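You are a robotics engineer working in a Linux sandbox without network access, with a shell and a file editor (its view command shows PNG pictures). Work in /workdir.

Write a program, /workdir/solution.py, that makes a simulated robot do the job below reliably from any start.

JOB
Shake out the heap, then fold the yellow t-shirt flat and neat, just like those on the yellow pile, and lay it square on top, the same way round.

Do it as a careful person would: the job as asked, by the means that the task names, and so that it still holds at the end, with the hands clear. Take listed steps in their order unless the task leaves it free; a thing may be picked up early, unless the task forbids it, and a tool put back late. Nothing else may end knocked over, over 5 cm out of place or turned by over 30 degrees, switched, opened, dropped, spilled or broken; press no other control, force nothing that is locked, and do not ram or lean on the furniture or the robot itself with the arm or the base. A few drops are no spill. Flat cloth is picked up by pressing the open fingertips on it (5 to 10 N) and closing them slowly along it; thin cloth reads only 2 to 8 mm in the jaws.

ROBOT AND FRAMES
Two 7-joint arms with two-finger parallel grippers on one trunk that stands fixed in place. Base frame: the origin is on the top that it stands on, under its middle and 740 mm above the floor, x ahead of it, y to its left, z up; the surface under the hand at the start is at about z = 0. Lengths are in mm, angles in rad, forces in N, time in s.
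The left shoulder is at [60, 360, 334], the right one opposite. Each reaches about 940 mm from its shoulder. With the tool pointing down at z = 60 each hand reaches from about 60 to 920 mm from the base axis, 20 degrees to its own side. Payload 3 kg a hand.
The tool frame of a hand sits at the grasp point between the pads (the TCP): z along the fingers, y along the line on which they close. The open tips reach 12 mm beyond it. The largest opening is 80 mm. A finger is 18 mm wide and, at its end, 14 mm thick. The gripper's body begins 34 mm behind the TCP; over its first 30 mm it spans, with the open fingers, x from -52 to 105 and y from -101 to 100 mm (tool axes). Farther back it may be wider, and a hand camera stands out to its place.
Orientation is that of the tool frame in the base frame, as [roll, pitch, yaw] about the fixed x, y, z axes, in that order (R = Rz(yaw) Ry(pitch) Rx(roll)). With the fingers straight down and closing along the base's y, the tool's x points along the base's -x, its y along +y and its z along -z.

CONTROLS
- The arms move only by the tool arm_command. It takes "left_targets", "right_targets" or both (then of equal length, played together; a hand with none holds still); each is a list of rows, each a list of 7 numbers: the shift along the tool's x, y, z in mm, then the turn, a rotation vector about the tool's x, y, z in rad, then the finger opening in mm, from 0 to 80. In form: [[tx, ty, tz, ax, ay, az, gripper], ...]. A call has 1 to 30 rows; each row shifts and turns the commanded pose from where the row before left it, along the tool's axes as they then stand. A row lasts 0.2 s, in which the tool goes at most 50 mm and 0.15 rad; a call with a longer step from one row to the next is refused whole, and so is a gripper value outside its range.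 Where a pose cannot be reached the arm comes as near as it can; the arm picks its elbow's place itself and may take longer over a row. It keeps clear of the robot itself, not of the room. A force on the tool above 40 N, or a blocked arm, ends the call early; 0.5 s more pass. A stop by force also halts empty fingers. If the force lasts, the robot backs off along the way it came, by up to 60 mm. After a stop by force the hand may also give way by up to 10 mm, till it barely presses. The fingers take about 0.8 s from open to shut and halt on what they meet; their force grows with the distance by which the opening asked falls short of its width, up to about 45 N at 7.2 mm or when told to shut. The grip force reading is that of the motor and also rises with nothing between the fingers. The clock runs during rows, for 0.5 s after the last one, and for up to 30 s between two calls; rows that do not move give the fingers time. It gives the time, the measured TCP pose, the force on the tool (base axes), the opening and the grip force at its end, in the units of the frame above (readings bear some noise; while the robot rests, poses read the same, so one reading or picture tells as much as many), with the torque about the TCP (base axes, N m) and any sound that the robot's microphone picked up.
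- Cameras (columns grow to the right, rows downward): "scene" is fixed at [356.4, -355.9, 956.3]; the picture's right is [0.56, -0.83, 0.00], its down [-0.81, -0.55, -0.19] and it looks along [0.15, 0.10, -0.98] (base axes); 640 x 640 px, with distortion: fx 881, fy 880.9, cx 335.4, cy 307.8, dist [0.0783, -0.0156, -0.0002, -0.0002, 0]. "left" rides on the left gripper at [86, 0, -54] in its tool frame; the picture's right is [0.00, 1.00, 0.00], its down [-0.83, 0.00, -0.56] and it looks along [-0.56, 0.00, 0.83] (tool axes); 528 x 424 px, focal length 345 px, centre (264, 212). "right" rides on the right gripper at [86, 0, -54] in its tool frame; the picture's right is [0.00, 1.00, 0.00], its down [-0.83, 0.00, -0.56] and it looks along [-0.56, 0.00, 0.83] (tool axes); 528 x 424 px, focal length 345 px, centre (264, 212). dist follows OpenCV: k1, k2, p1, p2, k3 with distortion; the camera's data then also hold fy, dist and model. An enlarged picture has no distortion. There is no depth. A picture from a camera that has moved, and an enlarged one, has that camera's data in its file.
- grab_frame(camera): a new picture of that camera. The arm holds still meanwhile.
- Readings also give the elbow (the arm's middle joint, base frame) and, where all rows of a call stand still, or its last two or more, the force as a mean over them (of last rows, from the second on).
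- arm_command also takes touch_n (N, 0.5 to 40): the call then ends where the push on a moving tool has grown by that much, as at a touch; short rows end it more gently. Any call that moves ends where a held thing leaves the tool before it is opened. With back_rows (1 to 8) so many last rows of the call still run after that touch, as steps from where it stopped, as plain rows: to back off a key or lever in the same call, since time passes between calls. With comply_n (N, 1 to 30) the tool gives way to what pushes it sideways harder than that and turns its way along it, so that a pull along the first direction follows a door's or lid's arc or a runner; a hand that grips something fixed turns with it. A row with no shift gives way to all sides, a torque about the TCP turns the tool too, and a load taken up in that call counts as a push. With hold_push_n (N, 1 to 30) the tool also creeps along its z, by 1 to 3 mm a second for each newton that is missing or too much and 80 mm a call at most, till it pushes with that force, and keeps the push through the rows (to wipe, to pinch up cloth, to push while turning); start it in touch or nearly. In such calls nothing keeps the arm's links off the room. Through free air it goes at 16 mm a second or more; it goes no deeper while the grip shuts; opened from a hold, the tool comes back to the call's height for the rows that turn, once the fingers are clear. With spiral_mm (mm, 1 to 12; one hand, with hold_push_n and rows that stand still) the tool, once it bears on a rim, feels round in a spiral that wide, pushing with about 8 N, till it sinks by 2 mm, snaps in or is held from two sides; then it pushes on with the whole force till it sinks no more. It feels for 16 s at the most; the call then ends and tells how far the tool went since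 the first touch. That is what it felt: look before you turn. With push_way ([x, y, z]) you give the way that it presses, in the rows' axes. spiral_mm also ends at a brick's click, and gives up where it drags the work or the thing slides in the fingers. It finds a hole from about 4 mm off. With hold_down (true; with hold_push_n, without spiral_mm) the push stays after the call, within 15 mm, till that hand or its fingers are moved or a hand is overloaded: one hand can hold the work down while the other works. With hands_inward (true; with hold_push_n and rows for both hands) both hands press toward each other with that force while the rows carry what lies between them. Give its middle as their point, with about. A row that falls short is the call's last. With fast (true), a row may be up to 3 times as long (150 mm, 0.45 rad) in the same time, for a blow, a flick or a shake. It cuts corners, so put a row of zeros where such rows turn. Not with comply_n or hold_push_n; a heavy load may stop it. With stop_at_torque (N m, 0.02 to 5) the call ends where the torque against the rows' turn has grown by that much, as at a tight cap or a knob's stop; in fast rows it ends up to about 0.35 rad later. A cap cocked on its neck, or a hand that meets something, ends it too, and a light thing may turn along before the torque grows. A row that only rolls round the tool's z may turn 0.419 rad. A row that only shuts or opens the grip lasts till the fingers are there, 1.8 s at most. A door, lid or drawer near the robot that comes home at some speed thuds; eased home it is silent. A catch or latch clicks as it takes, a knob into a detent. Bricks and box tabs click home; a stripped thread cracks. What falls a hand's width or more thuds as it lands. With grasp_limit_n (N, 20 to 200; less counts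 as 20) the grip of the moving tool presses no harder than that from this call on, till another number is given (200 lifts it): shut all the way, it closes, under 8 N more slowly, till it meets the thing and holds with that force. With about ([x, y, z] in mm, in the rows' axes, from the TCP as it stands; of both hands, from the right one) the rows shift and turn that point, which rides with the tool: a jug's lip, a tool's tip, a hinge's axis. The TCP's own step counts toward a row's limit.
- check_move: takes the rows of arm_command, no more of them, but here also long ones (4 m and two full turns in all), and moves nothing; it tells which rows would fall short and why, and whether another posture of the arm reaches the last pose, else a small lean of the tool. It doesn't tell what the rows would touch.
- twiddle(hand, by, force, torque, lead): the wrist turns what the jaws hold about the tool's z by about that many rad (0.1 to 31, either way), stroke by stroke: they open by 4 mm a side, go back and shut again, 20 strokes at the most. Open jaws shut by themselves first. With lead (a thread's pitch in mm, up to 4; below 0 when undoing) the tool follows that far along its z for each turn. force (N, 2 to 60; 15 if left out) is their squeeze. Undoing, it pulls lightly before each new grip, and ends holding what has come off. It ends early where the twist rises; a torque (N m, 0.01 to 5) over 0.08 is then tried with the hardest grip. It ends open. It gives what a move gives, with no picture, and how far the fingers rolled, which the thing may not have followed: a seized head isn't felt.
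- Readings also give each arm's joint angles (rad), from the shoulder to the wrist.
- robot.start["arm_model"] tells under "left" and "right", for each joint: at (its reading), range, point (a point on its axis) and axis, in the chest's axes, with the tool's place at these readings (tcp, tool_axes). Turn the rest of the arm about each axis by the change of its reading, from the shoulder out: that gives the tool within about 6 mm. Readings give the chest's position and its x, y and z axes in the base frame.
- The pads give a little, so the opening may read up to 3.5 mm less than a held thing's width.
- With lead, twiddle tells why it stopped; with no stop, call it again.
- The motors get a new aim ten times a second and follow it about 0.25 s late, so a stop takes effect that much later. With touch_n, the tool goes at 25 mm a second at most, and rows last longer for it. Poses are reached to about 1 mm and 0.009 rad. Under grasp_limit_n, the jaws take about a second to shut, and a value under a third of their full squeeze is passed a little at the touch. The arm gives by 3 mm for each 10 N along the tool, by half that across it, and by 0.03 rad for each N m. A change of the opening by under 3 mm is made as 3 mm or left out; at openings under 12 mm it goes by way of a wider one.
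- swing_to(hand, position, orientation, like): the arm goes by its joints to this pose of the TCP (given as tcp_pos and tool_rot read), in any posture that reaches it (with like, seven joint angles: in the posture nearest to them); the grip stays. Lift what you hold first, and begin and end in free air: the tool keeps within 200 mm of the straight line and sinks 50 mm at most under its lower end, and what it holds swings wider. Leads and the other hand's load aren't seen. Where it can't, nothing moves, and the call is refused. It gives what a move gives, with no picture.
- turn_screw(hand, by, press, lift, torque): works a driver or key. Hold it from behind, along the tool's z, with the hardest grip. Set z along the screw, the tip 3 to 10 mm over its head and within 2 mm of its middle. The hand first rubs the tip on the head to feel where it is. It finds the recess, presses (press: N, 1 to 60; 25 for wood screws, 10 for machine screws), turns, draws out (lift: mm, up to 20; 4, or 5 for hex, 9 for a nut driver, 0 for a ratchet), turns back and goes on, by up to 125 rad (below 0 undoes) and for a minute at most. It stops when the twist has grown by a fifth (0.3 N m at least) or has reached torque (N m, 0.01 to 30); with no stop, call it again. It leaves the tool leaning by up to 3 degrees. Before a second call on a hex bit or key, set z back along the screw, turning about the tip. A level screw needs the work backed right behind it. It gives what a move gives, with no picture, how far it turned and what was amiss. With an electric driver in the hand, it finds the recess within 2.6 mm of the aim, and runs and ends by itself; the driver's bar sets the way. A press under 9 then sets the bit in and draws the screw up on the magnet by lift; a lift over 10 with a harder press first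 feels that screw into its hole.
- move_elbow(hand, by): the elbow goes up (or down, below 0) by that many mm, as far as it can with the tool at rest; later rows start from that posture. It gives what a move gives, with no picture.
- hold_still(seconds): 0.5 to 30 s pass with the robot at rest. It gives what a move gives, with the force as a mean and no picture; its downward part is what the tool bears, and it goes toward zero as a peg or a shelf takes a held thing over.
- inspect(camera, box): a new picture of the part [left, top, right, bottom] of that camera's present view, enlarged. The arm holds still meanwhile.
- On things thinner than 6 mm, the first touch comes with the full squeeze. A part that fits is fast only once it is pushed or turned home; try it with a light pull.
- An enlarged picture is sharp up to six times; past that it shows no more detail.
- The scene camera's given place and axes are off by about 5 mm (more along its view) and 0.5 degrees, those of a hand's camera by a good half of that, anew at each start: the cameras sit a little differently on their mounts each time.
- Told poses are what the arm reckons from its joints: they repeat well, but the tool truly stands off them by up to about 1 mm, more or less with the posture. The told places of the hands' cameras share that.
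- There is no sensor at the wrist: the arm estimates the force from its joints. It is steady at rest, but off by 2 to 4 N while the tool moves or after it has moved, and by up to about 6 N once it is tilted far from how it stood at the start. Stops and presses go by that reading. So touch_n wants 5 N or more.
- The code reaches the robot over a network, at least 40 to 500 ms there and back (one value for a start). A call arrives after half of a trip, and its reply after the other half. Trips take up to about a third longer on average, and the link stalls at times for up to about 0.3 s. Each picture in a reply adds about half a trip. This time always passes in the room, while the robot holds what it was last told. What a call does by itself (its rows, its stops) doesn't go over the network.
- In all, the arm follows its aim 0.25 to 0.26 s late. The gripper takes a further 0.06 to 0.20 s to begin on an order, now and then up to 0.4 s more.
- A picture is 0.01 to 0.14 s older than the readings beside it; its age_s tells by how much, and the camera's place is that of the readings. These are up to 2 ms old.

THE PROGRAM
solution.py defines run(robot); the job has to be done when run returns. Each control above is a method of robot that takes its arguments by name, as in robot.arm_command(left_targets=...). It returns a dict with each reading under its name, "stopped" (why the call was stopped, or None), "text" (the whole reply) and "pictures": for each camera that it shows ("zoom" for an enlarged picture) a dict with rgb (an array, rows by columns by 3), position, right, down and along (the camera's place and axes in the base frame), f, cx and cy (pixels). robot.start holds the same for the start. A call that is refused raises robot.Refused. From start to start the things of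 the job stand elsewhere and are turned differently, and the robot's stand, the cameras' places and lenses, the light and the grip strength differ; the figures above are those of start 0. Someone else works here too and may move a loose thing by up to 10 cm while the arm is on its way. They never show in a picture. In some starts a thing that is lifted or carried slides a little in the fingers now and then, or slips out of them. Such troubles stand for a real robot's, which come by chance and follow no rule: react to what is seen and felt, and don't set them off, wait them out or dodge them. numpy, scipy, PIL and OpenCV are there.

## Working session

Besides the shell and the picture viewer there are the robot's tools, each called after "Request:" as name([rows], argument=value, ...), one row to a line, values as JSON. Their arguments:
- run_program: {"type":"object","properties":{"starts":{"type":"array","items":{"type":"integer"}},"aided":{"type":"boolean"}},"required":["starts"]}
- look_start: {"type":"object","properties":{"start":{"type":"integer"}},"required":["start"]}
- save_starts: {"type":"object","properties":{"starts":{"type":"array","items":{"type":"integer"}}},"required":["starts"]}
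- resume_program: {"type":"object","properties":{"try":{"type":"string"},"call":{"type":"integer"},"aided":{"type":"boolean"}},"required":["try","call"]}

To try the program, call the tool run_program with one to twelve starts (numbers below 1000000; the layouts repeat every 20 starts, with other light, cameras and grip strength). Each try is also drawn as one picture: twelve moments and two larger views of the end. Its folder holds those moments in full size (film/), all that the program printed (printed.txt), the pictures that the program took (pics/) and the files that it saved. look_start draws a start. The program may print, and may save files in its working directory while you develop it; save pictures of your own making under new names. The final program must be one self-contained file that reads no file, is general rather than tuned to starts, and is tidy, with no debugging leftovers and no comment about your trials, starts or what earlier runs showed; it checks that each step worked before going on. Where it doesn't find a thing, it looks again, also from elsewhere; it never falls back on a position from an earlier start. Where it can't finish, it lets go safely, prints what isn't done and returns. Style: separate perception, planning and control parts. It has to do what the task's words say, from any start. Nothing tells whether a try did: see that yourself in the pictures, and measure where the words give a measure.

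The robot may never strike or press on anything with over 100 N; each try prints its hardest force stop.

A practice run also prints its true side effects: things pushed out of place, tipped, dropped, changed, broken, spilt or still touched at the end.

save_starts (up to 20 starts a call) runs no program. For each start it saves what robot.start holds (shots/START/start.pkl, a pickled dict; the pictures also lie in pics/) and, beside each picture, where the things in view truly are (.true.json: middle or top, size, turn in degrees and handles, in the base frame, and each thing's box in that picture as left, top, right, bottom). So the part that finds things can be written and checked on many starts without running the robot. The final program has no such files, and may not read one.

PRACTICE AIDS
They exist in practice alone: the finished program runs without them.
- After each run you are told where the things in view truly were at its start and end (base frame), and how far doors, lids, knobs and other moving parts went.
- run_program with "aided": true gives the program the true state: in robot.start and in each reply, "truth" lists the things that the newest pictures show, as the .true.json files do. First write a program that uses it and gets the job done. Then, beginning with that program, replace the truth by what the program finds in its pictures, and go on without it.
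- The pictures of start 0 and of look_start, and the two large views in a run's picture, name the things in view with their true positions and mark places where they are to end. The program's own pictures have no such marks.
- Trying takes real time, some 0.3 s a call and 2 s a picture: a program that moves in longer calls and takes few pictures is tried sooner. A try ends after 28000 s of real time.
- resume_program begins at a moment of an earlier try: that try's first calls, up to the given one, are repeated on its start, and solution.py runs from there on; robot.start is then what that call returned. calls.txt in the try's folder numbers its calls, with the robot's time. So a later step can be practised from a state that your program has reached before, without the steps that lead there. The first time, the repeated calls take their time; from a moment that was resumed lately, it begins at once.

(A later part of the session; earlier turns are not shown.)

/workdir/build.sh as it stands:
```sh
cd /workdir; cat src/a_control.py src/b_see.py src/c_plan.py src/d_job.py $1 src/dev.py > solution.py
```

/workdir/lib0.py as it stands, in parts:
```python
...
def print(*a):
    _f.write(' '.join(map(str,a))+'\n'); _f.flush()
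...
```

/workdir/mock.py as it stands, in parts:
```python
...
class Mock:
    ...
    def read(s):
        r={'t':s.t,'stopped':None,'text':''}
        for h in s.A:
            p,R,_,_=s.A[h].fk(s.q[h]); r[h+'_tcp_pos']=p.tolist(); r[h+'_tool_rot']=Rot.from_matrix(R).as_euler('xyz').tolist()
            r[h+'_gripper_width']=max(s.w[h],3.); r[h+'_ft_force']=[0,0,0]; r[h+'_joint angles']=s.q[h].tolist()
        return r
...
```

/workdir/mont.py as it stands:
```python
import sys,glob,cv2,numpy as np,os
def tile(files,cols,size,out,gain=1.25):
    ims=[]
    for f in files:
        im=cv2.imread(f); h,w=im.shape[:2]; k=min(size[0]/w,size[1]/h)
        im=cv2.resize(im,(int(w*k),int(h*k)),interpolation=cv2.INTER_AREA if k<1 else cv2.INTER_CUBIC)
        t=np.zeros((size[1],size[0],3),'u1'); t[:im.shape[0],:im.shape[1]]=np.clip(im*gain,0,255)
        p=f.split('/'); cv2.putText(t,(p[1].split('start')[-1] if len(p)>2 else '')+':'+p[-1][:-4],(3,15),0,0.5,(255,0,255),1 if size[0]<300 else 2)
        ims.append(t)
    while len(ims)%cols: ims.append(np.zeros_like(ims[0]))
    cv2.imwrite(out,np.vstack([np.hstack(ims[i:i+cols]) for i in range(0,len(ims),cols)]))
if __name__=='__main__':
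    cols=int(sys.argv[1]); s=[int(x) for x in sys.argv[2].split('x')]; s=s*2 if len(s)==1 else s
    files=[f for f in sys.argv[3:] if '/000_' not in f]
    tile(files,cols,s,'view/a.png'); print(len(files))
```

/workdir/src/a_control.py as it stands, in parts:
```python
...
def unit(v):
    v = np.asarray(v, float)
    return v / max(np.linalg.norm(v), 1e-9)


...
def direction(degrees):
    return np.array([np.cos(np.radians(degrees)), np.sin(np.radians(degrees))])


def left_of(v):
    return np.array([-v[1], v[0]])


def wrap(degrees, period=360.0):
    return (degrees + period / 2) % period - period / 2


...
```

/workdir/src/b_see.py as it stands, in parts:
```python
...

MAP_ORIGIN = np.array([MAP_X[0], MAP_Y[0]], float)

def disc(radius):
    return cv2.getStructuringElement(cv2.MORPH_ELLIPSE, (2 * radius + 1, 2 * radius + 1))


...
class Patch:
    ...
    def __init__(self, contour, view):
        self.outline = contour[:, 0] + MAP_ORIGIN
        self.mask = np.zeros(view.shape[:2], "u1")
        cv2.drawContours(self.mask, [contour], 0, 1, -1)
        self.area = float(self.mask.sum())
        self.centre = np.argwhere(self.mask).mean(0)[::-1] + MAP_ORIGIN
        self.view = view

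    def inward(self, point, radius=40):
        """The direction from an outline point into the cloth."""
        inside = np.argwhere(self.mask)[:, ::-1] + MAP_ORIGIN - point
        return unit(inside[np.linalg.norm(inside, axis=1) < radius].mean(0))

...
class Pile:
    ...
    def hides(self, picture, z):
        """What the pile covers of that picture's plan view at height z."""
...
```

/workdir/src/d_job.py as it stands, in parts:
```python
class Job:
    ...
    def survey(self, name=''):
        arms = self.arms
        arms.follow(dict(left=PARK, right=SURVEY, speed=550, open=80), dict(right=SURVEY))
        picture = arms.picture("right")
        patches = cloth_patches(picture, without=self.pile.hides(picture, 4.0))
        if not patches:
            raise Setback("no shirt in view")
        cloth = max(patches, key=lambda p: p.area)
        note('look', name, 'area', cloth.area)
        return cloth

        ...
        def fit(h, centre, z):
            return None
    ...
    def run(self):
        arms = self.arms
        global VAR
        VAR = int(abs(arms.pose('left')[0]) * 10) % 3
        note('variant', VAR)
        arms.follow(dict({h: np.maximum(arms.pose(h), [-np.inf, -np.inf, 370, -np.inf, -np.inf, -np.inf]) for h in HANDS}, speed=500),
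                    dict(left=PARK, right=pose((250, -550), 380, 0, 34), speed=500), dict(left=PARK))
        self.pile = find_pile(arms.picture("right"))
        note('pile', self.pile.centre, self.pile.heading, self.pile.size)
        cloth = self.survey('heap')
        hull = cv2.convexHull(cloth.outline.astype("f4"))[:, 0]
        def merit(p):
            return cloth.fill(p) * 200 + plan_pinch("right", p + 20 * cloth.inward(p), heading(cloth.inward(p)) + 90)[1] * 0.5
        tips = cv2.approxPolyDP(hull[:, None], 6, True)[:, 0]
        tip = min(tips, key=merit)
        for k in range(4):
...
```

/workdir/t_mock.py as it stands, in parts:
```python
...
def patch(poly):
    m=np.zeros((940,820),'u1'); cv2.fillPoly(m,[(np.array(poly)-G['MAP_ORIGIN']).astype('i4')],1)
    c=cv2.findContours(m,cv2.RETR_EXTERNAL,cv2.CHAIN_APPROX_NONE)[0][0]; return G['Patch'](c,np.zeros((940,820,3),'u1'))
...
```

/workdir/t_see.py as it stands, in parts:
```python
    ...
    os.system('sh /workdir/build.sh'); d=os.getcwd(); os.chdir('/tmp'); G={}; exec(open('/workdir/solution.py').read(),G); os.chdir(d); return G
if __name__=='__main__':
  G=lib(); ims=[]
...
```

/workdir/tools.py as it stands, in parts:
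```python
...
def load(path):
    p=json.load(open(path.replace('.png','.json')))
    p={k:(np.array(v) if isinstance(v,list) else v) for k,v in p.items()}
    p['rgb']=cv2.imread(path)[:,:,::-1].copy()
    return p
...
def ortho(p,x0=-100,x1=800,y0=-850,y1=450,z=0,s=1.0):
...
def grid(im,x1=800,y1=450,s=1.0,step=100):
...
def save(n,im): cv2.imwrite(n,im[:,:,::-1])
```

View /workdir/view/a.png

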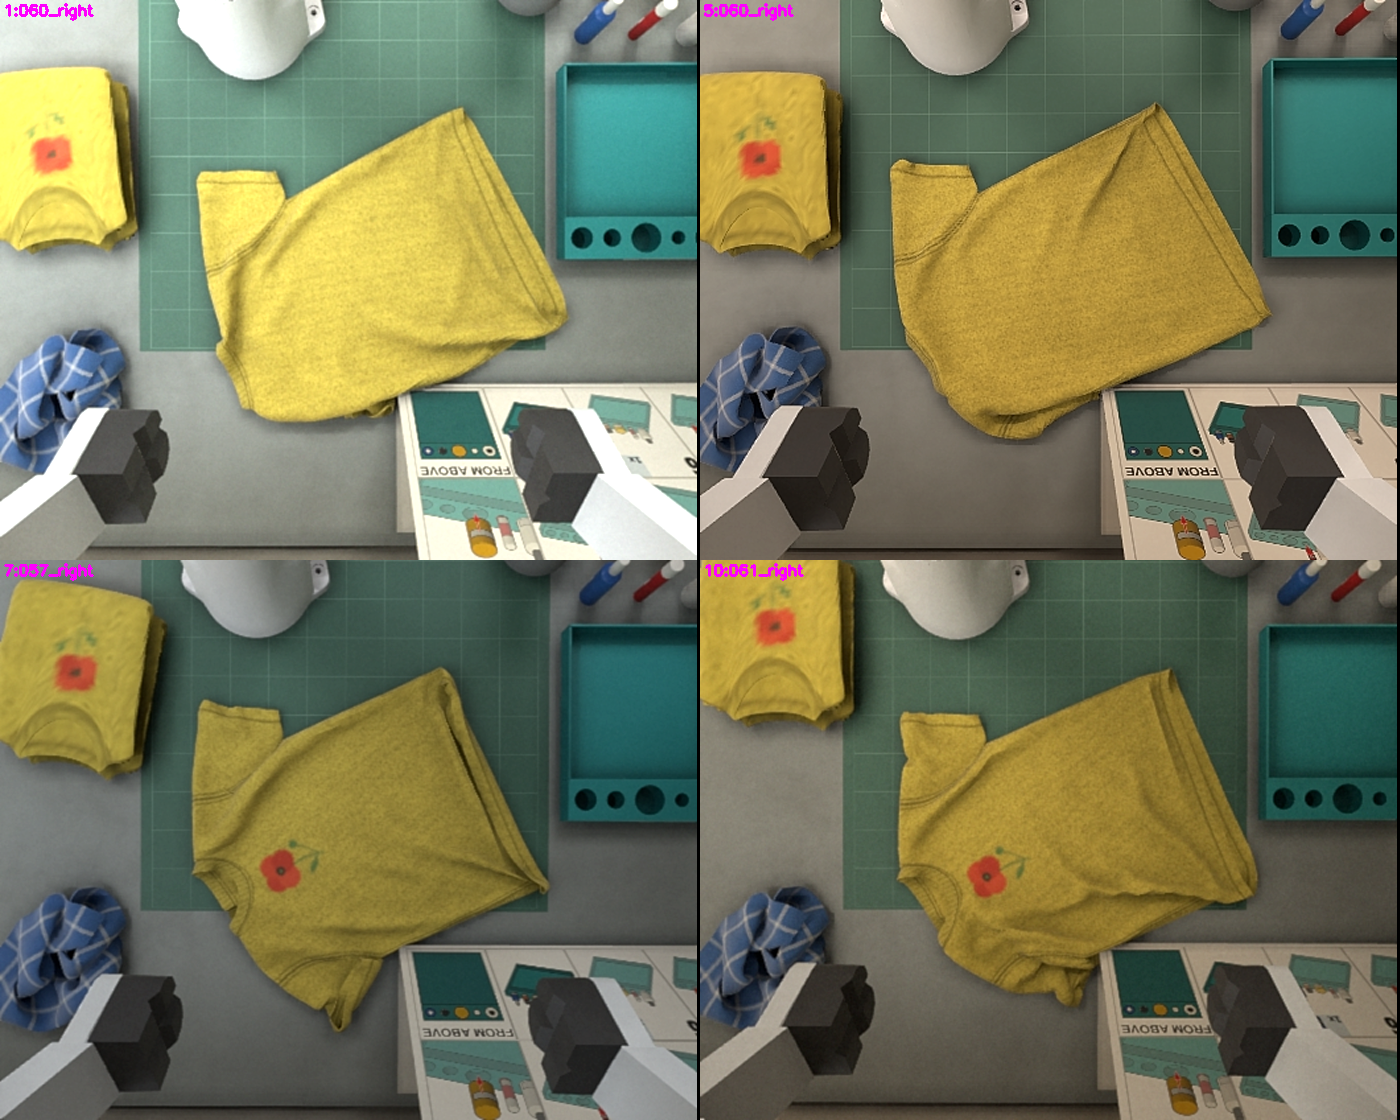

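```bash
cd /workdir && for s in 3 4 9 6; do echo == $s; grep -v '^ *File\|^    \|^EXC\|^<run' runs/008_start$s/log.txt | grep -v TRUE | tail -9 | cut -c1-230; done; for s in 0 1 2 3 4 5 6 7 8 9 10 11; do echo == $s $(head -1 runs/008_start$s/log.txt); grep PUSH runs/008_start$s/log.txt | sed -E 's/ q3=[-0-9.]+//g; s/stopped.*/STOP/' | cut -c1-130; done; cat runs/008_start11/calls.txt | tail -3 | cut -c1-900
```

```text
== 3
 #34 t=105.3/939 PUSH l[291 -134 14.60] w3.4 F[1, 1, 6] q3=0.2 r[577 -445 14.10] w8.0 F[0, 1, 6] q3=-0.0 
 #35 t=108.9/987  l[333 16.60 418] w3.4 F[-2, 0, -2] q3=0.2 r[476 -378 418] w7.6 F[-1, 0, 1] q3=-0.0 
 #36 t=112.7/1026  l[189 -34 29] w3.4 F[0, 0, -1] q3=0.1 r[333 -431 30] w7.6 F[1, 1, 0] q3=-0.1 
 #37 t=118.7/1066  l[190 -35 140] w40.3 F[-1, 2, -2] q3=0.3 r[333 -432 141] w40.5 F[0, 2, -2] q3=-0.2 
 #38 t=120.5/1074  l[399 300 420] w80.0 F[-1, 2, -2] q3=-0.2 r[432 -240 500] w80.0 F[-1, 0, 0] q3=0.1 
look diag area 90321
third [492 -38] 0.73 282
 #40 t=123.9/1083  l[477 -52 27] w39.9 F[0, 0, -2] q3=0.0 r[301 -461 28] w39.9 F[1, 1, 2] q3=-0.2 stopped in row 9 (right hand): the force on the tool passed its limit at 40 N (the readings are from after the

== 4
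 #28 t=88.1/826  r[340 -129 637] w3.4 F[0, -1, -1] q3=0.1 
 #29 t=92.3/875  r[561 -441 27] w3.7 F[0, 0, 0] q3=-0.1 
 #30 t=94.0/894  r[561 -442 137] w39.7 F[0, -1, -1] q3=-0.2 
 #31 t=95.6/905  l[400 300 420] w80.0 F[3, -2, 1] q3=-0.2 r[431 -240 500] w79.7 F[1, 0, -2] q3=0.0 
look cone area 52874
length 474 [593 -463] [373 -43]
 #33 t=99.0/914  l[385 -60 22] w40.0 F[2, -3, 2] q3=0.1 r[587 -444 21] w39.7 F[0, -1, -1] q3=-0.1 
 #34 t=101.2/939 PUSH l[385 -59 12.20] w22.9 F[2, -1, 1] q3=0.1 r[587 -444 15.10] w23.9 F[0, -1, 1] q3=-0.1 stopped in row 6 (left hand): the force on the tool passed its limit at 40 N (the readings are from after the 

== 9
 #28 t=87.0/670  r[344 -129 637] w2.6 F[-1, 2, -1] q3=0.6 
 #29 t=91.7/730  r[558 -442 26] w2.6 F[-1, 2, 0] q3=2.3 
 #30 t=93.5/756  r[558 -442 136] w39.6 F[-1, 0, -1] q3=1.9 
 #31 t=95.4/760  l[400 300 420] w79.9 F[0, 0, -1] q3=-0.2 r[431 -240 500] w79.7 F[-1, 0, 0] q3=1.2 
look cone area 67664
length 481 [561 -446] [367 -6.00]
 #33 t=99.1/770  l[370 -25 21] w40.1 F[0, 2, 0] q3=-0.0 r[548 -427 19.20] w39.6 F[0, 0, 0] q3=2.1 
 #34 t=101.2/799 PUSH l[371 -26 14.90] w10.1 F[-1, 2, 2] q3=-0.0 r[549 -426 12.90] w3.8 F[-1, 1, 0] q3=2.1 stopped in row 5 (right hand): the force on the tool passed its limit at 40 N (the readings are from after the

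== 6
look top area 114725
hem {left:[420 11.00] right:[533 -352]} 380
hem grips {left:[414 -9.75 14.00 -73 0.00 0.00] right:[516 -338 14.00 107 0.00 0.00]}
 #48 t=140.6/1170  l[412 -8.60 19.30] w40.0 F[-1, 0, 0] q3=-1.0 r[515 -340 21] w40.0 F[-2, -1, 0] q3=0.4 
 #49 t=142.9/1187 PUSH l[413 -8.20 14.60] w3.0 F[-3, 0, 6] q3=-1.0 r[515 -340 15.50] w2.3 F[-3, 1, 6] q3=0.4 
 #50 t=146.9/1216  l[459 -38 538] w3.0 F[-1, 1, -2] q3=-1.9 r[342 -362 540] w2.3 F[-2, 0, 1] q3=0.4 
twist {left:-180 right:0.00} {left:[480 18.67 22 -155 0.00 0.00] right:[168 -127 22 25 22 0.00]}
 #54 t=153.5/1262  l[521 -70 128] w3.0 F[-1, 0, -1] q3=-1.0 r[212 -225 127] w2.3 F[2, -1, 1] q3=1.3 stopped in row 29 (left hand): the force on the tool passed its limit at 40 N (the readings are from after the

== 0 variant 2
 #6 t=17.3/136 PUSH r[403 -360 16.10] w8.4 F[-2, -1, 7] 
 #13 t=37.6/327 PUSH r[277 -195 16.90] w3.4 F[2, -4, 13] 
 #20 t=58.5/512 PUSH r[344 -144 14.90] w3.4 F[2, 0, 5] 
 #27 t=77.5/676 PUSH l[351 -54 12.50] w26.4 F[0, 0, -1] r[587 -438 12.60] w27.0 F[1, -1, 0] STOP
== 1 variant 0
 #6 t=10.6/51 PUSH r[399 -329 18.80] w5.6 F[0, 0, 7] 
 #13 t=38.5/311 PUSH r[369 -94 14.90] w3.6 F[2, -2, 6] 
 #20 t=61.0/502 PUSH l[254 -80 14.50] w3.6 F[1, -2, 6] r[553 -443 15.50] w3.4 F[0, -2, 6] 
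 #27 t=78.0/628 PUSH l[176 -15.50 18.00] w3.0 F[0, 0, 6] 
 #28 t=84.3/714 PUSH r[545 -262 15.00] w4.0 F[1, -1, 6] 
 #35 t=101.8/897 PUSH l[409 -59 14.30] w2.8 F[0, 0, 6] r[505 -315 14.90] w3.2 F[1, -1, 5] 
== 2 variant 2
 #6 t=18.8/109 PUSH r[408 -305 15.90] w6.1 F[1, 1, 5] 
 #13 t=37.8/294 PUSH l[276 -82 14.80] w26.2 F[-2, 1, 1] r[558 -438 12.30] w24.3 F[0, 0, 2] STOP
== 3 variant 2
 #6 t=12.1/65 PUSH r[414 -301 15.80] w3.6 F[-2, 1, 5] 
 #13 t=32.4/273 PUSH r[349 -86 14.60] w2.3 F[0, 1, 6] 
 #20 t=56.1/445 PUSH r[240 -143 16.70] w6.7 F[1, 1, 6] 
 #27 t=81.1/674 PUSH r[427 -132 16.80] w6.9 F[0, -2, 6] 
 #34 t=105.3/939 PUSH l[291 -134 14.60] w3.4 F[1, 1, 6] r[577 -445 14.10] w8.0 F[0, 1, 6] 
== 4 variant 2
 #6 t=17.7/172 PUSH r[402 -355 17.10] w7.1 F[1, -1, 6] 
 #13 t=38.5/339 PUSH r[283 -185 17.20] w3.7 F[1, 0, 5] 
 #20 t=60.9/545 PUSH r[316 -178 16.80] w2.5 F[-1, 1, 6] 
 #27 t=82.8/745 PUSH r[353 -59 14.70] w3.7 F[1, 0, 6] 
 #34 t=101.2/939 PUSH l[385 -59 12.20] w22.9 F[2, -1, 1] r[587 -444 15.10] w23.9 F[0, -1, 1] STOP
== 5 variant 0
 #6 t=13.3/55 PUSH r[404 -318 15.10] w6.8 F[0, 0, 6] 
 #13 t=34.0/263 PUSH r[316 -92 16.40] w3.4 F[-1, -1, 5] 
 #20 t=54.2/398 PUSH l[410 -9.70 13.00] w3.0 F[-2, 0, 2] r[546 -447 15.50] w4.2 F[-2, 1, 4] 
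 #27 t=72.0/553 PUSH l[468 -59 16.40] w3.0 F[0, -1, 5] 
 #28 t=74.8/581 PUSH r[328 -459 18.30] w4.2 F[-2, 0, 5] 
 #35 t=93.5/747 PUSH l[374 -27 14.80] w3.0 F[-2, 0, 5] r[468 -284 15.50] w3.0 F[0, -1, 6] 
== 6 variant 0
 #6 t=14.4/89 PUSH r[409 -293 15.20] w3.9 F[-1, 0, 4] 
 #13 t=33.6/291 PUSH r[241 -135 19.30] w1.6 F[1, 0, 4] 
 #20 t=51.6/413 PUSH r[360 -30 14.30] w4.1 F[-1, -2, 4] 
 #27 t=75.0/618 PUSH r[324 -105 14.80] w2.8 F[-2, -1, 6] 
 #34 t=97.2/866 PUSH l[297 -35 15.10] w4.1 F[-2, 1, 6] r[554 -424 15.50] w3.5 F[0, -1, 6] 
 #41 t=115.0/1008 PUSH l[185 -2.40 16.90] w3.9 F[-3, 0, 4] 
 #42 t=117.2/1028 PUSH r[451 -209 16.00] w2.5 F[-2, 0, 4] 
 #49 t=142.9/1187 PUSH l[413 -8.20 14.60] w3.0 F[-3, 0, 6] r[515 -340 15.50] w2.3 F[-3, 1, 6] 
== 7 variant 1
 #6 t=11.1/56 PUSH r[408 -293 16.20] w4.1 F[-1, 1, 5] 
 #13 t=30.7/249 PUSH r[330 -98 15.00] w2.0 F[0, 2, 4] 
 #20 t=54.9/404 PUSH l[204 -141 13.60] w3.7 F[-2, -1, 6] r[547 -435 14.70] w3.7 F[0, 0, 6] 
 #27 t=72.4/538 PUSH l[245 1.30 15.20] w3.7 F[0, -1, 6] r[512 -207 17.60] w3.4 F[0, -1, 6] 
 #34 t=94.7/752 PUSH l[443 -30 14.40] w3.1 F[0, 0, 6] r[517 -286 14.80] w4.4 F[1, 2, 6] 
== 8 variant 1
 #6 t=11.6/52 PUSH r[404 -300 15.60] w4.0 F[-1, 0, 6] 
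 #13 t=30.6/272 PUSH l[366 -40 15.10] w3.2 F[0, -2, 2] r[561 -443 12.40] w4.5 F[-1, 0, 1] STOP
== 9 variant 0
 #6 t=11.1/44 PUSH r[404 -295 16.40] w4.6 F[0, 1, 6] 
 #13 t=31.9/246 PUSH r[322 -107 14.60] w2.4 F[0, 0, 6] 
 #20 t=54.4/381 PUSH r[193 -165 16.90] w2.6 F[-3, -2, 4] 
 #27 t=80.6/593 PUSH r[364 -116 14.50] w2.6 F[-2, -1, 9] 
 #34 t=101.2/799 PUSH l[371 -26 14.90] w10.1 F[-1, 2, 2] r[549 -426 12.90] w3.8 F[-1, 1, 0] STOP
== 10 variant 0
 #6 t=14.9/98 PUSH r[410 -298 16.40] w3.5 F[-1, 1, 6] 
 #13 t=38.7/295 PUSH r[263 -108 14.30] w2.7 F[1, 0, 7] 
 #20 t=60.1/443 PUSH l[216 -143 15.10] w3.9 F[0, 1, 5] r[558 -433 14.30] w3.1 F[2, 2, 6] 
 #27 t=78.7/582 PUSH l[182 -22 18.00] w4.3 F[0, 1, 5] 
 #28 t=85.2/683 PUSH r[511 -203 14.90] w3.9 F[0, 2, 6] 
 #35 t=102.5/873 PUSH l[401 -14.70 14.40] w2.7 F[-2, -1, 7] r[483 -279 14.60] w3.1 F[-1, 0, 6] 
== 11 variant 0
 #6 t=10.8/48 PUSH r[403 -302 14.90] w4.6 F[-2, 1, 6] 
 #13 t=29.1/247 PUSH l[231 -134 14.90] w30.1 F[-1, 1, 0] r[555 -450 12.30] w29.2 F[0, 0, 0] STOP
11 23.8 s grab_frame
12 27.3 s arm_command
13 29.1 s arm_command
```

```bash
cd /workdir && cat > surv.py <<'E'
"""montage of plan views of the right camera's pictures: surv.py run cols scale last starts..."""
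import sys,glob,numpy as np,cv2,tools
def views(d):
    return [f for f in sorted(glob.glob(d+'/pics/*_right.png')) if '/000_' not in f]
def pv(f,s,z=3,box=(0,720,-740,100)):
    p=tools.load(f); im,_=tools.ortho(p,*box,z,s)
    im=np.clip(im*(200./max(np.percentile(im[...,0],97),1)),0,255).astype('u1')
    im=tools.grid(im,box[1],box[3],s,100) if s<1.6 else im
    q=f.split('/'); cv2.putText(im,q[1].split('start')[-1]+':'+q[-1][:3],(3,im.shape[0]-6),0,0.5,(255,0,255),2)
    return im
def sheet(rows,out='view/a.png'):
    n=max(len(r) for r in rows); z=np.zeros_like([r for r in rows if r][0][0])
    tools.save(out,np.vstack([np.hstack(r+[z]*(n-len(r))) for r in rows]))
if __name__=='__main__':
    run,s,first=sys.argv[1],float(sys.argv[2]),int(sys.argv[3])
    sheet([[pv(f,s) for f in [g for g in views(f'runs/{run}_start{k}') if tools.load(g)['along'][2]<-0.95][first:]] for k in sys.argv[4:]])
E
python surv.py 008 3.4 2 1 3 4 5 6 7 9 10
```

```text
(no output)
```

View /workdir/view/a.png

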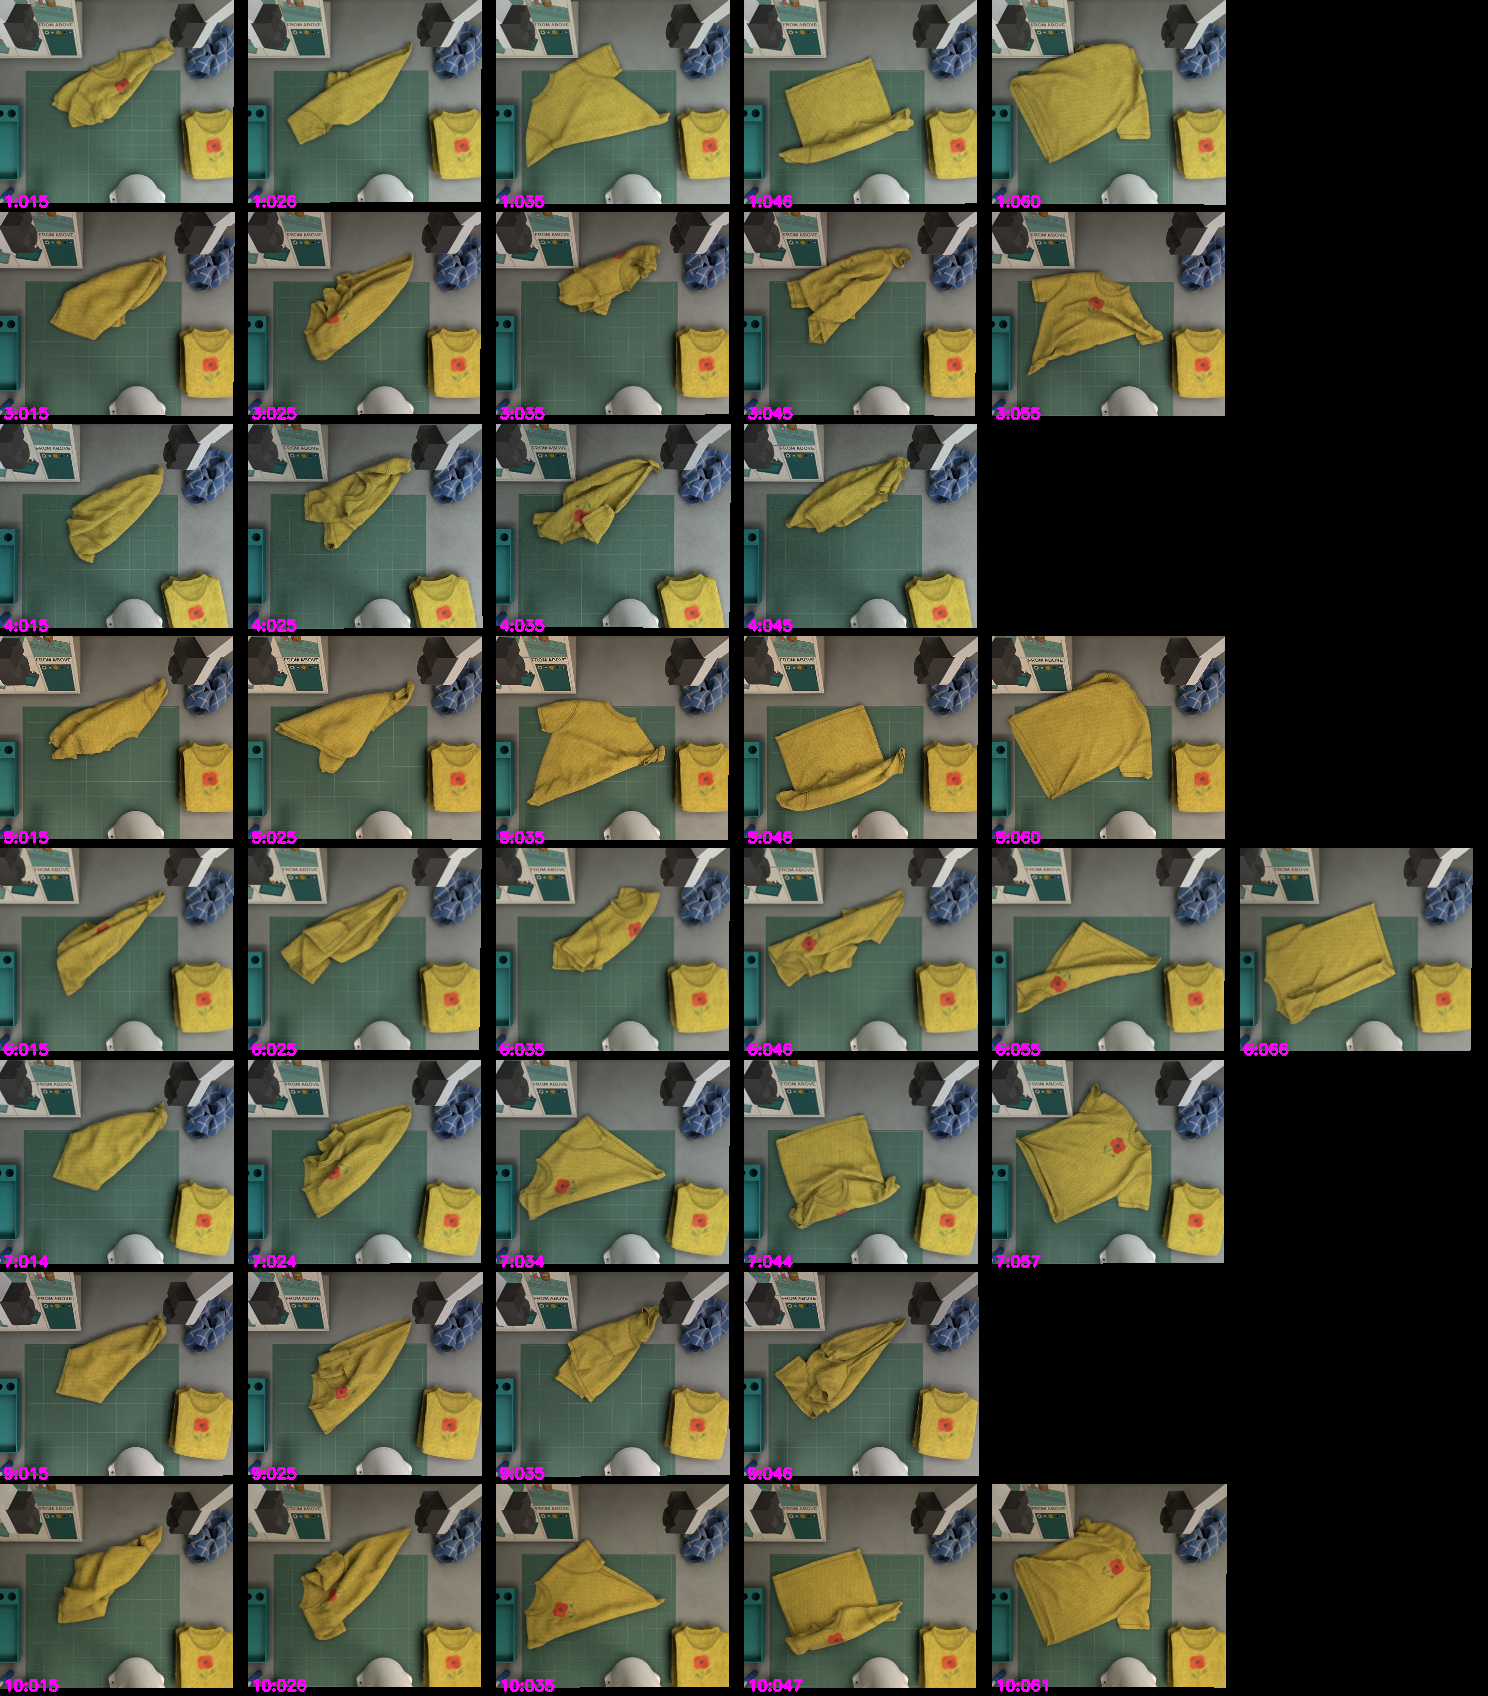

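```bash
cd /workdir && python - <<'E'
import surv,tools,numpy as np,cv2,glob
a=surv.pv('runs/008_start7/pics/057_right.png',0.8,3,(120,680,-560,80))
f=surv.views('runs/008_start7')[0]; print(f)
p=tools.load(f); im,_=tools.ortho(p,60,340,-720,-440,42,0.4); im=tools.grid(np.clip(im*1.5,0,255).astype('u1'),340,-440,0.4,20*5)
tools.save('view/a.png',np.hstack([a,im]))
E
grep -h -A12 '"folded' runs/008_start7/pics/*_right.true.json | head -0; python - <<'E'
import json,glob
for f in sorted(glob.glob('/workdir/shots/*/pics/*true.json')):
    for t in json.load(open(f))['things']:
        if 'folded' in t['name'] and '/1/' in f: print(f,t)
E
```

```text
runs/008_start7/pics/002_right.png
/workdir/shots/1/pics/000_left.true.json {'name': 'folded yellow t-shirt', 'centre': [241.0, -606.0, 31.0], 'size': [189.0, 229.0, 21.0], 'yaw': -86.0, 'tilt': 0, 'foot_top_z': [21.0, 42.0]}
/workdir/shots/1/pics/000_left.true.json {'name': 'folded yellow t-shirt', 'centre': [254.0, -600.0, 10.0], 'size': [189.0, 229.0, 21.0], 'yaw': -89.0, 'tilt': 0, 'foot_top_z': [-2.0, 22.0]}
/workdir/shots/1/pics/000_right.true.json {'name': 'folded yellow t-shirt', 'centre': [241.0, -606.0, 31.0], 'size': [189.0, 229.0, 21.0], 'yaw': -86.0, 'tilt': 0, 'foot_top_z': [21.0, 42.0]}
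/workdir/shots/1/pics/000_right.true.json {'name': 'folded yellow t-shirt', 'centre': [254.0, -600.0, 10.0], 'size': [189.0, 229.0, 21.0], 'yaw': -89.0, 'tilt': 0, 'foot_top_z': [-2.0, 22.0]}
/workdir/shots/1/pics/000_scene.true.json {'name': 'folded yellow t-shirt', 'centre': [241.0, -606.0, 31.0], 'size': [189.0, 229.0, 21.0], 'yaw': -86.0, 'tilt': 0, 'foot_top_z': [21.0, 42.0], 'box': [8, 420, 124, 486]}
/workdir/shots/1/pics/000_scene.true.json {'name': 'folded yellow t-shirt', 'centre': [254.0, -600.0, 10.0], 'size': [189.0, 229.0, 21.0], 'yaw': -89.0, 'tilt': 0, 'foot_top_z': [-2.0, 22.0], 'box': [117, 443, 131, 472]}grep: runs/008_start7/pics/*_right.true.json: No such file or directory
```

View /workdir/view/a.png

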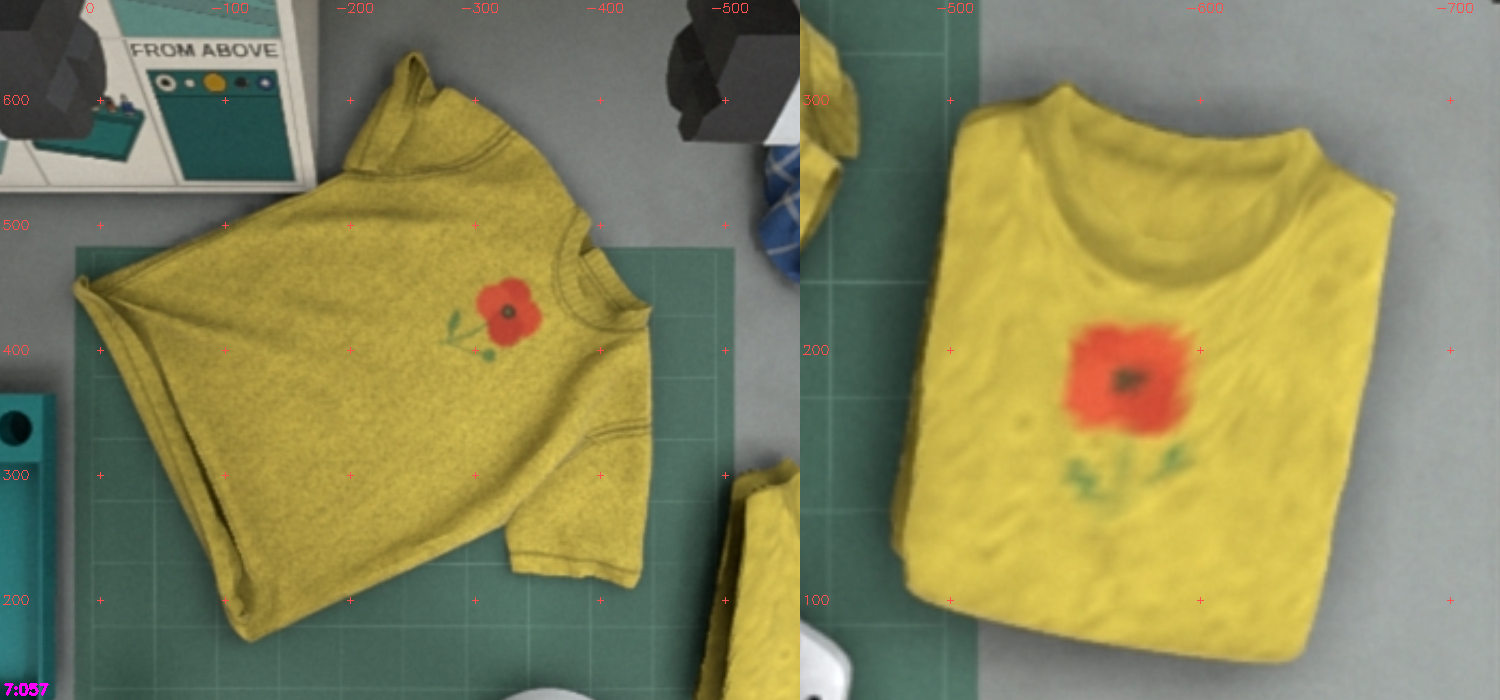

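```bash
cd /workdir && python - <<'E'
import surv
B=(100,640,-540,60)
R='runs/008_start%d/pics/%03d_right.png'
surv.sheet([[surv.pv(R%a,1.15,3,B) for a in r] for r in ([(7,34),(6,55),(6,66)],[(10,35),(5,35),(3,55)])])
E
for s in 7 6 10 5 3; do echo $s; grep -B1 'look diag\|look top' runs/008_start$s/log.txt | grep TRUE | cut -c1-120; done; python mont.py 4 390x320 $(ls runs/008_start5/pics/*.png | tail -4 | head -3) runs/008_start5/film/$(ls runs/008_start5/film | sed -n 11p); cp view/a.png view/b.png; python - <<'E'
import surv
B=(100,640,-540,60)
R='runs/008_start%d/pics/%03d_right.png'
surv.sheet([[surv.pv(R%a,1.15,3,B) for a in r] for r in ([(7,34),(6,55),(6,66)],[(10,35),(5,35),(3,55)])])
E
```

```text
7
 #25 TRUE right [[506 -241 2.00] [348 -464 16.00] [527 -200 8.00] [260 13.00 3.00]] [331 -33 5.00] 0.56 33 box [[185 -19
 #32 TRUE right [[443 -12.00 2.00] [537 -308 2.00] [328 -398 6.00] [213 -69 1.00]] [286 -195 9.00] 0.66 45 box [[161 -87
6
 #39 TRUE right [[346 -472 13.00] [466 -214 15.00] [172 -2.00 3.00] [425 -179 2.00]] [198 -65 7.00] 0.40 36 box [[165 -4
 #47 TRUE right [[525 -358 2.00] [345 -385 13.00] [217 -76 5.00] [379 -52 1.00]] [226 -25 2.00] 0.73 32 box [[132 -91 11
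10
 #25 TRUE right [[469 -220 2.00] [331 -467 11.00] [529 -194 7.00] [229 -26 9.00]] [332 -24 2.00] 0.57 36 box [[167 -18.0
 #33 TRUE right [[407 8.00 11.00] [505 -290 2.00] [325 -423 7.00] [184 -64 15.00]] [262 -182 7.00] 0.62 58 box [[159 -69
5
 #25 TRUE right [[373 -146 2.00] [158 -12.00 4.00] [475 -66 1.00] [342 -459 26]] [463 -319 2.00] 0.64 35 box [[152 -22 2
 #33 TRUE right [[488 -305 2.00] [380 -9.00 3.00] [195 -29 6.00] [337 -441 19.00]] [263 -240 6.00] 0.64 45 box [[140 -58
3
 #39 TRUE right [[169 -18.00 8.00] [383 -142 2.00] [305 -458 13.00] [472 -51 3.00]] [487 -304 2.00] 0.59 37 box [[169 -1
4
```

View /workdir/view/a.png

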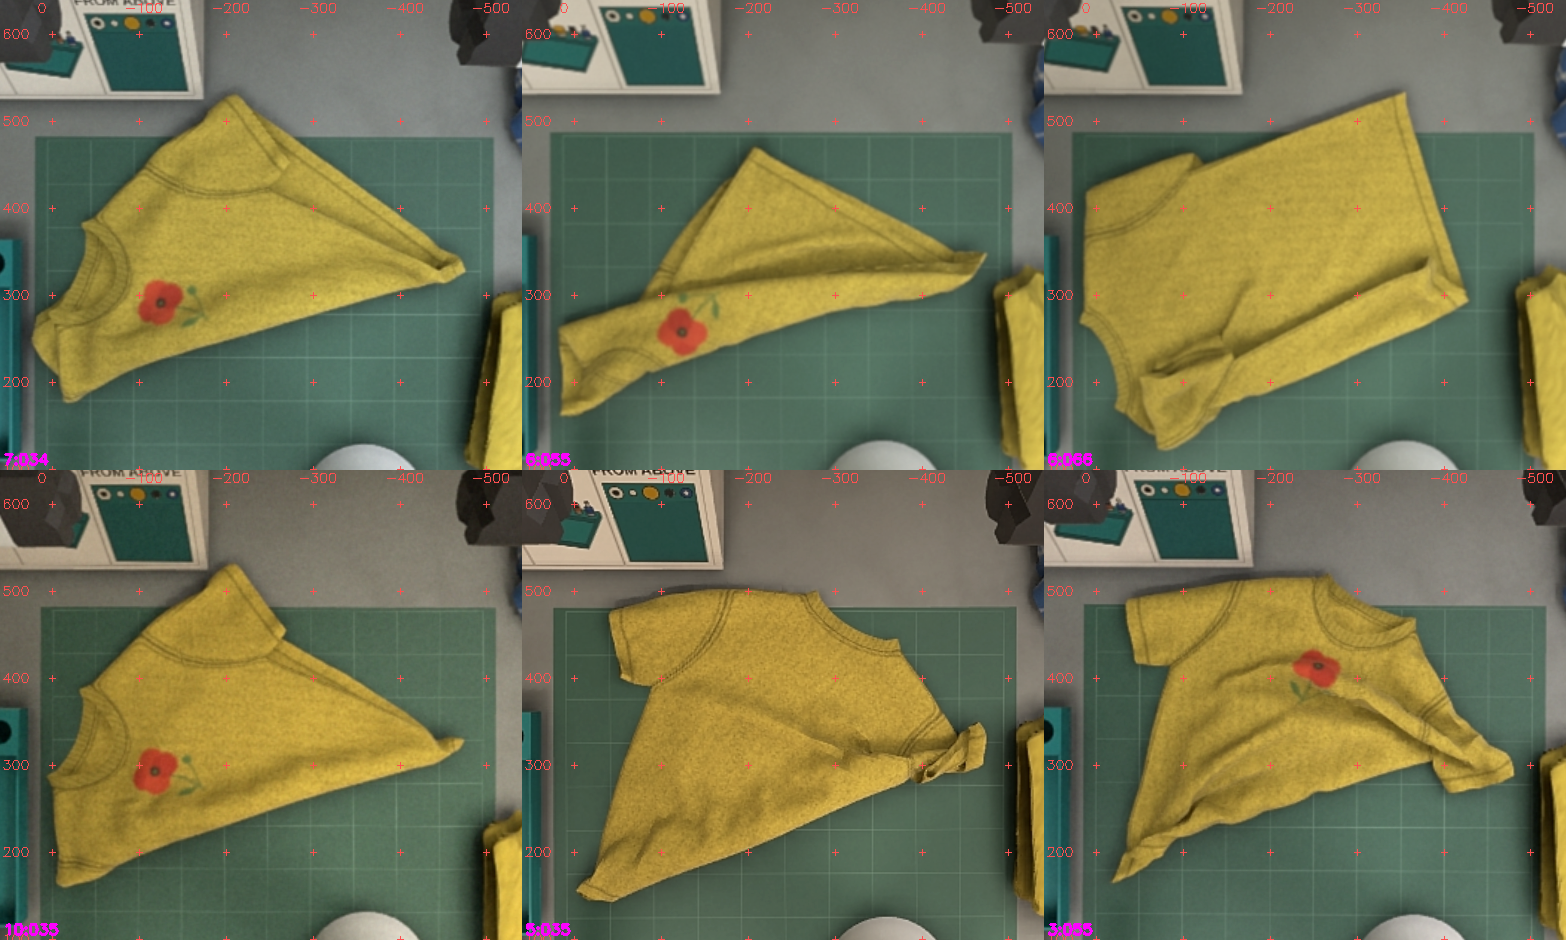

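View /workdir/view/b.png

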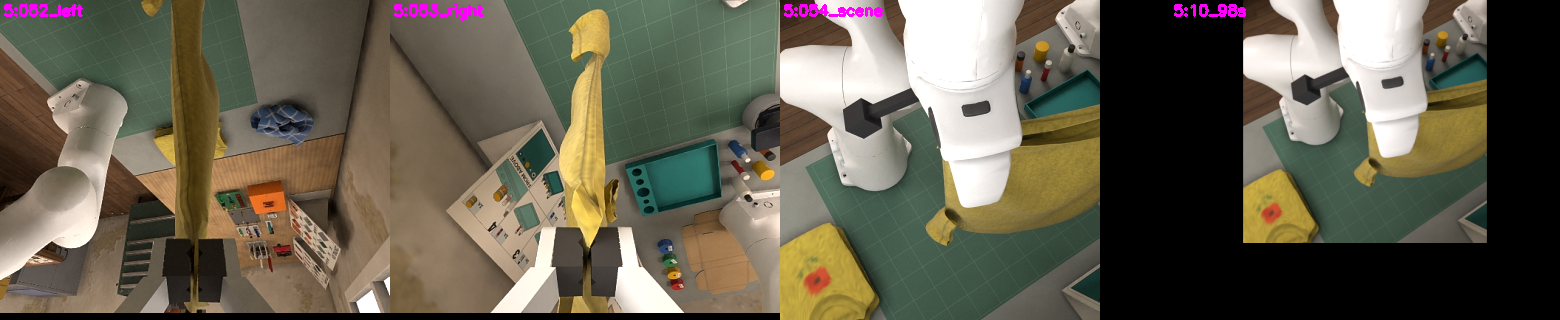

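```bash
cd /workdir && cp -r src src_v1 && cat > src/b2_shirt.py <<'E'


def polyline(corners, step):
    """Evenly spaced points along a line of corners, and the normals to its right."""
    points, normals = [], []
    for a, b in zip(corners[:-1], corners[1:]):
        count = max(1, round(np.linalg.norm(b - a) / step))
        points += [a + (b - a) * (k + 0.5) / count for k in range(count)]
        normals += [-left_of(unit(b - a))] * count
    return np.array(points), np.array(normals)


def turning(degrees):
    return np.column_stack([direction(degrees), direction(degrees + 90)])


class Pattern:
    """The flat shirt: first coordinate from the hem toward the collar, second across."""
    HEM, ARMPIT, CUFF, TIP, NECK = (np.array(p, float) for p in ((0, 150), (233, 152), (220, 192), (309, 247), (405, 50)))
    HALF = np.array([(0, 0), HEM, ARMPIT, CUFF, TIP, NECK, (394, 25), (392, 0)])
    CORNERS = np.vstack([HALF * [1, -1], HALF[-2::-1]])
    POINTS, NORMALS = polyline(CORNERS, 6)


class Shirt:
    """The pattern laid over a patch of cloth."""

    def __init__(self, patch, origin, angle):
        self.patch, self.origin, self.angle = patch, np.array(origin, float), float(angle)

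    def place(self, local):
        return np.asarray(local, float) @ turning(self.angle).T + self.origin

    def local(self, points):
        return (np.asarray(points, float) - self.origin) @ turning(self.angle)

    def gaps(self):
        """For each pattern point, the nearest outline point that faces the same way, and how far off it is."""
        points, normals = self.place(Pattern.POINTS), Pattern.NORMALS @ turning(self.angle).T
        distance = np.linalg.norm(points[:, None] - self.patch.rim, axis=2) + 1000 * (normals @ self.patch.normals.T < 0.8)
        nearest = distance.argmin(1)
        return self.patch.rim[nearest], distance.min(1)

    def settle(self):
        for tolerance in (16, 12, 10, 8, 7, 7):
            points, normals = self.place(Pattern.POINTS), Pattern.NORMALS @ turning(self.angle).T
            targets, gap = self.gaps()
            weight = np.exp(-0.5 * (gap / tolerance) ** 2)
            pivot = self.place((200, 0))
            lever = ((points - pivot) * normals[:, ::-1] * [1, -1]).sum(1) / 200
            a = np.column_stack([normals, lever])
            step = np.linalg.solve((a.T * weight) @ a + np.eye(3), (a.T * weight) @ ((targets - points) * normals).sum(1))
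            self.angle += np.degrees(step[2] / 200)
            self.origin = pivot + step[:2] - 200 * direction(self.angle)
        self.fit = np.exp(-0.5 * (self.gaps()[1] / 9) ** 2)
        return self


def match_shirts(patch):
    """Ways in which the pattern fits the patch's outline, the best first."""
    peaks = []
    for angle in range(0, 360, 5):
        points, normals = Pattern.POINTS @ turning(angle).T, Pattern.NORMALS @ turning(angle).T
        i, j = np.nonzero(normals @ patch.normals.T > 0.95)
        votes, *edges = np.histogram2d(*(patch.rim[j] - points[i] - patch.centre).T, bins=150, range=[(-450, 450)] * 2)
        votes = cv2.GaussianBlur(votes, (0, 0), 1.2)
        for k in np.argwhere((votes == cv2.dilate(votes, disc(5))) & (votes > 0.6 * votes.max())):
            peaks.append((votes[tuple(k)], patch.centre - 447 + 6 * k, angle))
    peaks.sort(key=lambda peak: -peak[0])
    shirts = []
    for _, origin, angle in peaks:
        if all(np.linalg.norm(origin - s.origin) > 45 or abs(wrap(angle - s.angle)) > 12 for s in shirts):
            shirts.append(Shirt(patch, origin, angle).settle())
        if len(shirts) == 25:
            break
    return sorted(shirts, key=lambda s: -s.fit.sum())
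E
python - <<'E'
s=open('/workdir/src/b_see.py').read()
s=s.replace('''        self.view = view

''','''        self.view = view
        tangent = np.roll(self.outline, 7, 0) - np.roll(self.outline, -7, 0)
        self.rim = self.outline[::3]
        self.normals = (tangent[:, ::-1] * [1, -1] / np.maximum(np.linalg.norm(tangent, axis=1), 1)[:, None])[::3]

''',1)
open('/workdir/src/b_see.py','w').write(s)
E
echo 'cd /workdir; cat src/a_control.py src/b_see.py src/b2_shirt.py src/c_plan.py src/d_job.py $1 src/dev.py > solution.py' > build.sh
cat > t_match.py <<'E'
import sys,time,numpy as np,cv2,tools,t_see,surv
G=t_see.lib()
def cloth_of(f):
    d=f.split('/pics')[0]; pile=G['find_pile'](tools.load(surv.views(d)[0])); p=tools.load(f)
    return max(G['cloth_patches'](p,without=pile.hides(p,4.)),key=lambda q:q.area)
def show(c,draw=(),s=.6,txt=''):
    o=np.clip(c.view*(200./np.percentile(c.view[c.mask>0][:,0],90)),0,255).astype('u1'); O=G['MAP_ORIGIN']
    for pts,col in draw:
        if len(pts)==1: cv2.circle(o,tuple((pts[0]-O).astype(int).tolist()),7,col,-1)
        else: cv2.polylines(o,[(np.array(pts)-O).astype('i4')],False,col,2)
    o=cv2.resize(o[240:860,150:730].transpose(1,0,2)[::-1,::-1],None,fx=s,fy=s,interpolation=cv2.INTER_AREA)
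    cv2.putText(o,txt,(3,o.shape[0]-6),0,0.5,(255,255,255),2); return o
if __name__=='__main__':
  ims=[]
  for a in [(7,34),(6,55),(6,66),(10,35),(5,35),(3,55),(1,35),(1,60),(7,57),(10,61),(1,46),(7,44)]:
    c=cloth_of('runs/008_start%d/pics/%03d_right.png'%a); t=time.time(); S=G['match_shirts'](c)
    print(a,'%.1fs'%(time.time()-t),((c.rim-c.centre)*c.normals).sum(1).mean().round(),[(int(s.fit.sum()*6),int(s.angle)) for s in S[:4]])
    ims.append(show(c,[(S[1].place(G['Pattern'].CORNERS),(0,0,255)),(S[0].place(G['Pattern'].CORNERS),(255,0,0))],txt=str(a)))
  surv.sheet([ims[i:i+4] for i in range(0,len(ims),4)])
E
python t_match.py
```

```text
(7, 34) 2.4s 132.0 [(525, 53), (524, 138), (516, 142), (426, 67)]
(6, 55) 2.6s 99.0 [(537, 152), (508, 150), (375, 238), (374, 299)]
(6, 66) 2.8s 169.0 [(574, 293), (563, 109), (554, 95), (544, 281)]
(10, 35) 2.7s 132.0 [(627, 54), (613, 67), (464, 133), (456, 215)]
(5, 35) 3.1s 140.0 [(737, 338), (727, 336), (689, 344), (491, -8)]
(3, 55) 2.8s 126.0 [(695, 340), (660, 335), (649, 334), (619, 344)]
(1, 35) 2.6s 138.0 [(862, 53), (801, 51), (516, 115), (447, 207)]
(1, 60) 2.8s 177.0 [(826, 301), (824, 302), (635, 290), (626, 306)]
(7, 57) 2.7s 171.0 [(1297, 295), (1296, 295), (1231, 293), (651, 141)]
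(10, 61) 2.8s 179.0 [(944, 296), (928, 297), (642, 284), (589, 138)]
(1, 46) 2.7s 135.0 [(604, 200), (516, 110), (515, 288), (509, 20)]
(7, 44) 2.8s 152.0 [(688, 106), (686, 195), (675, 288), (659, 286)]
```

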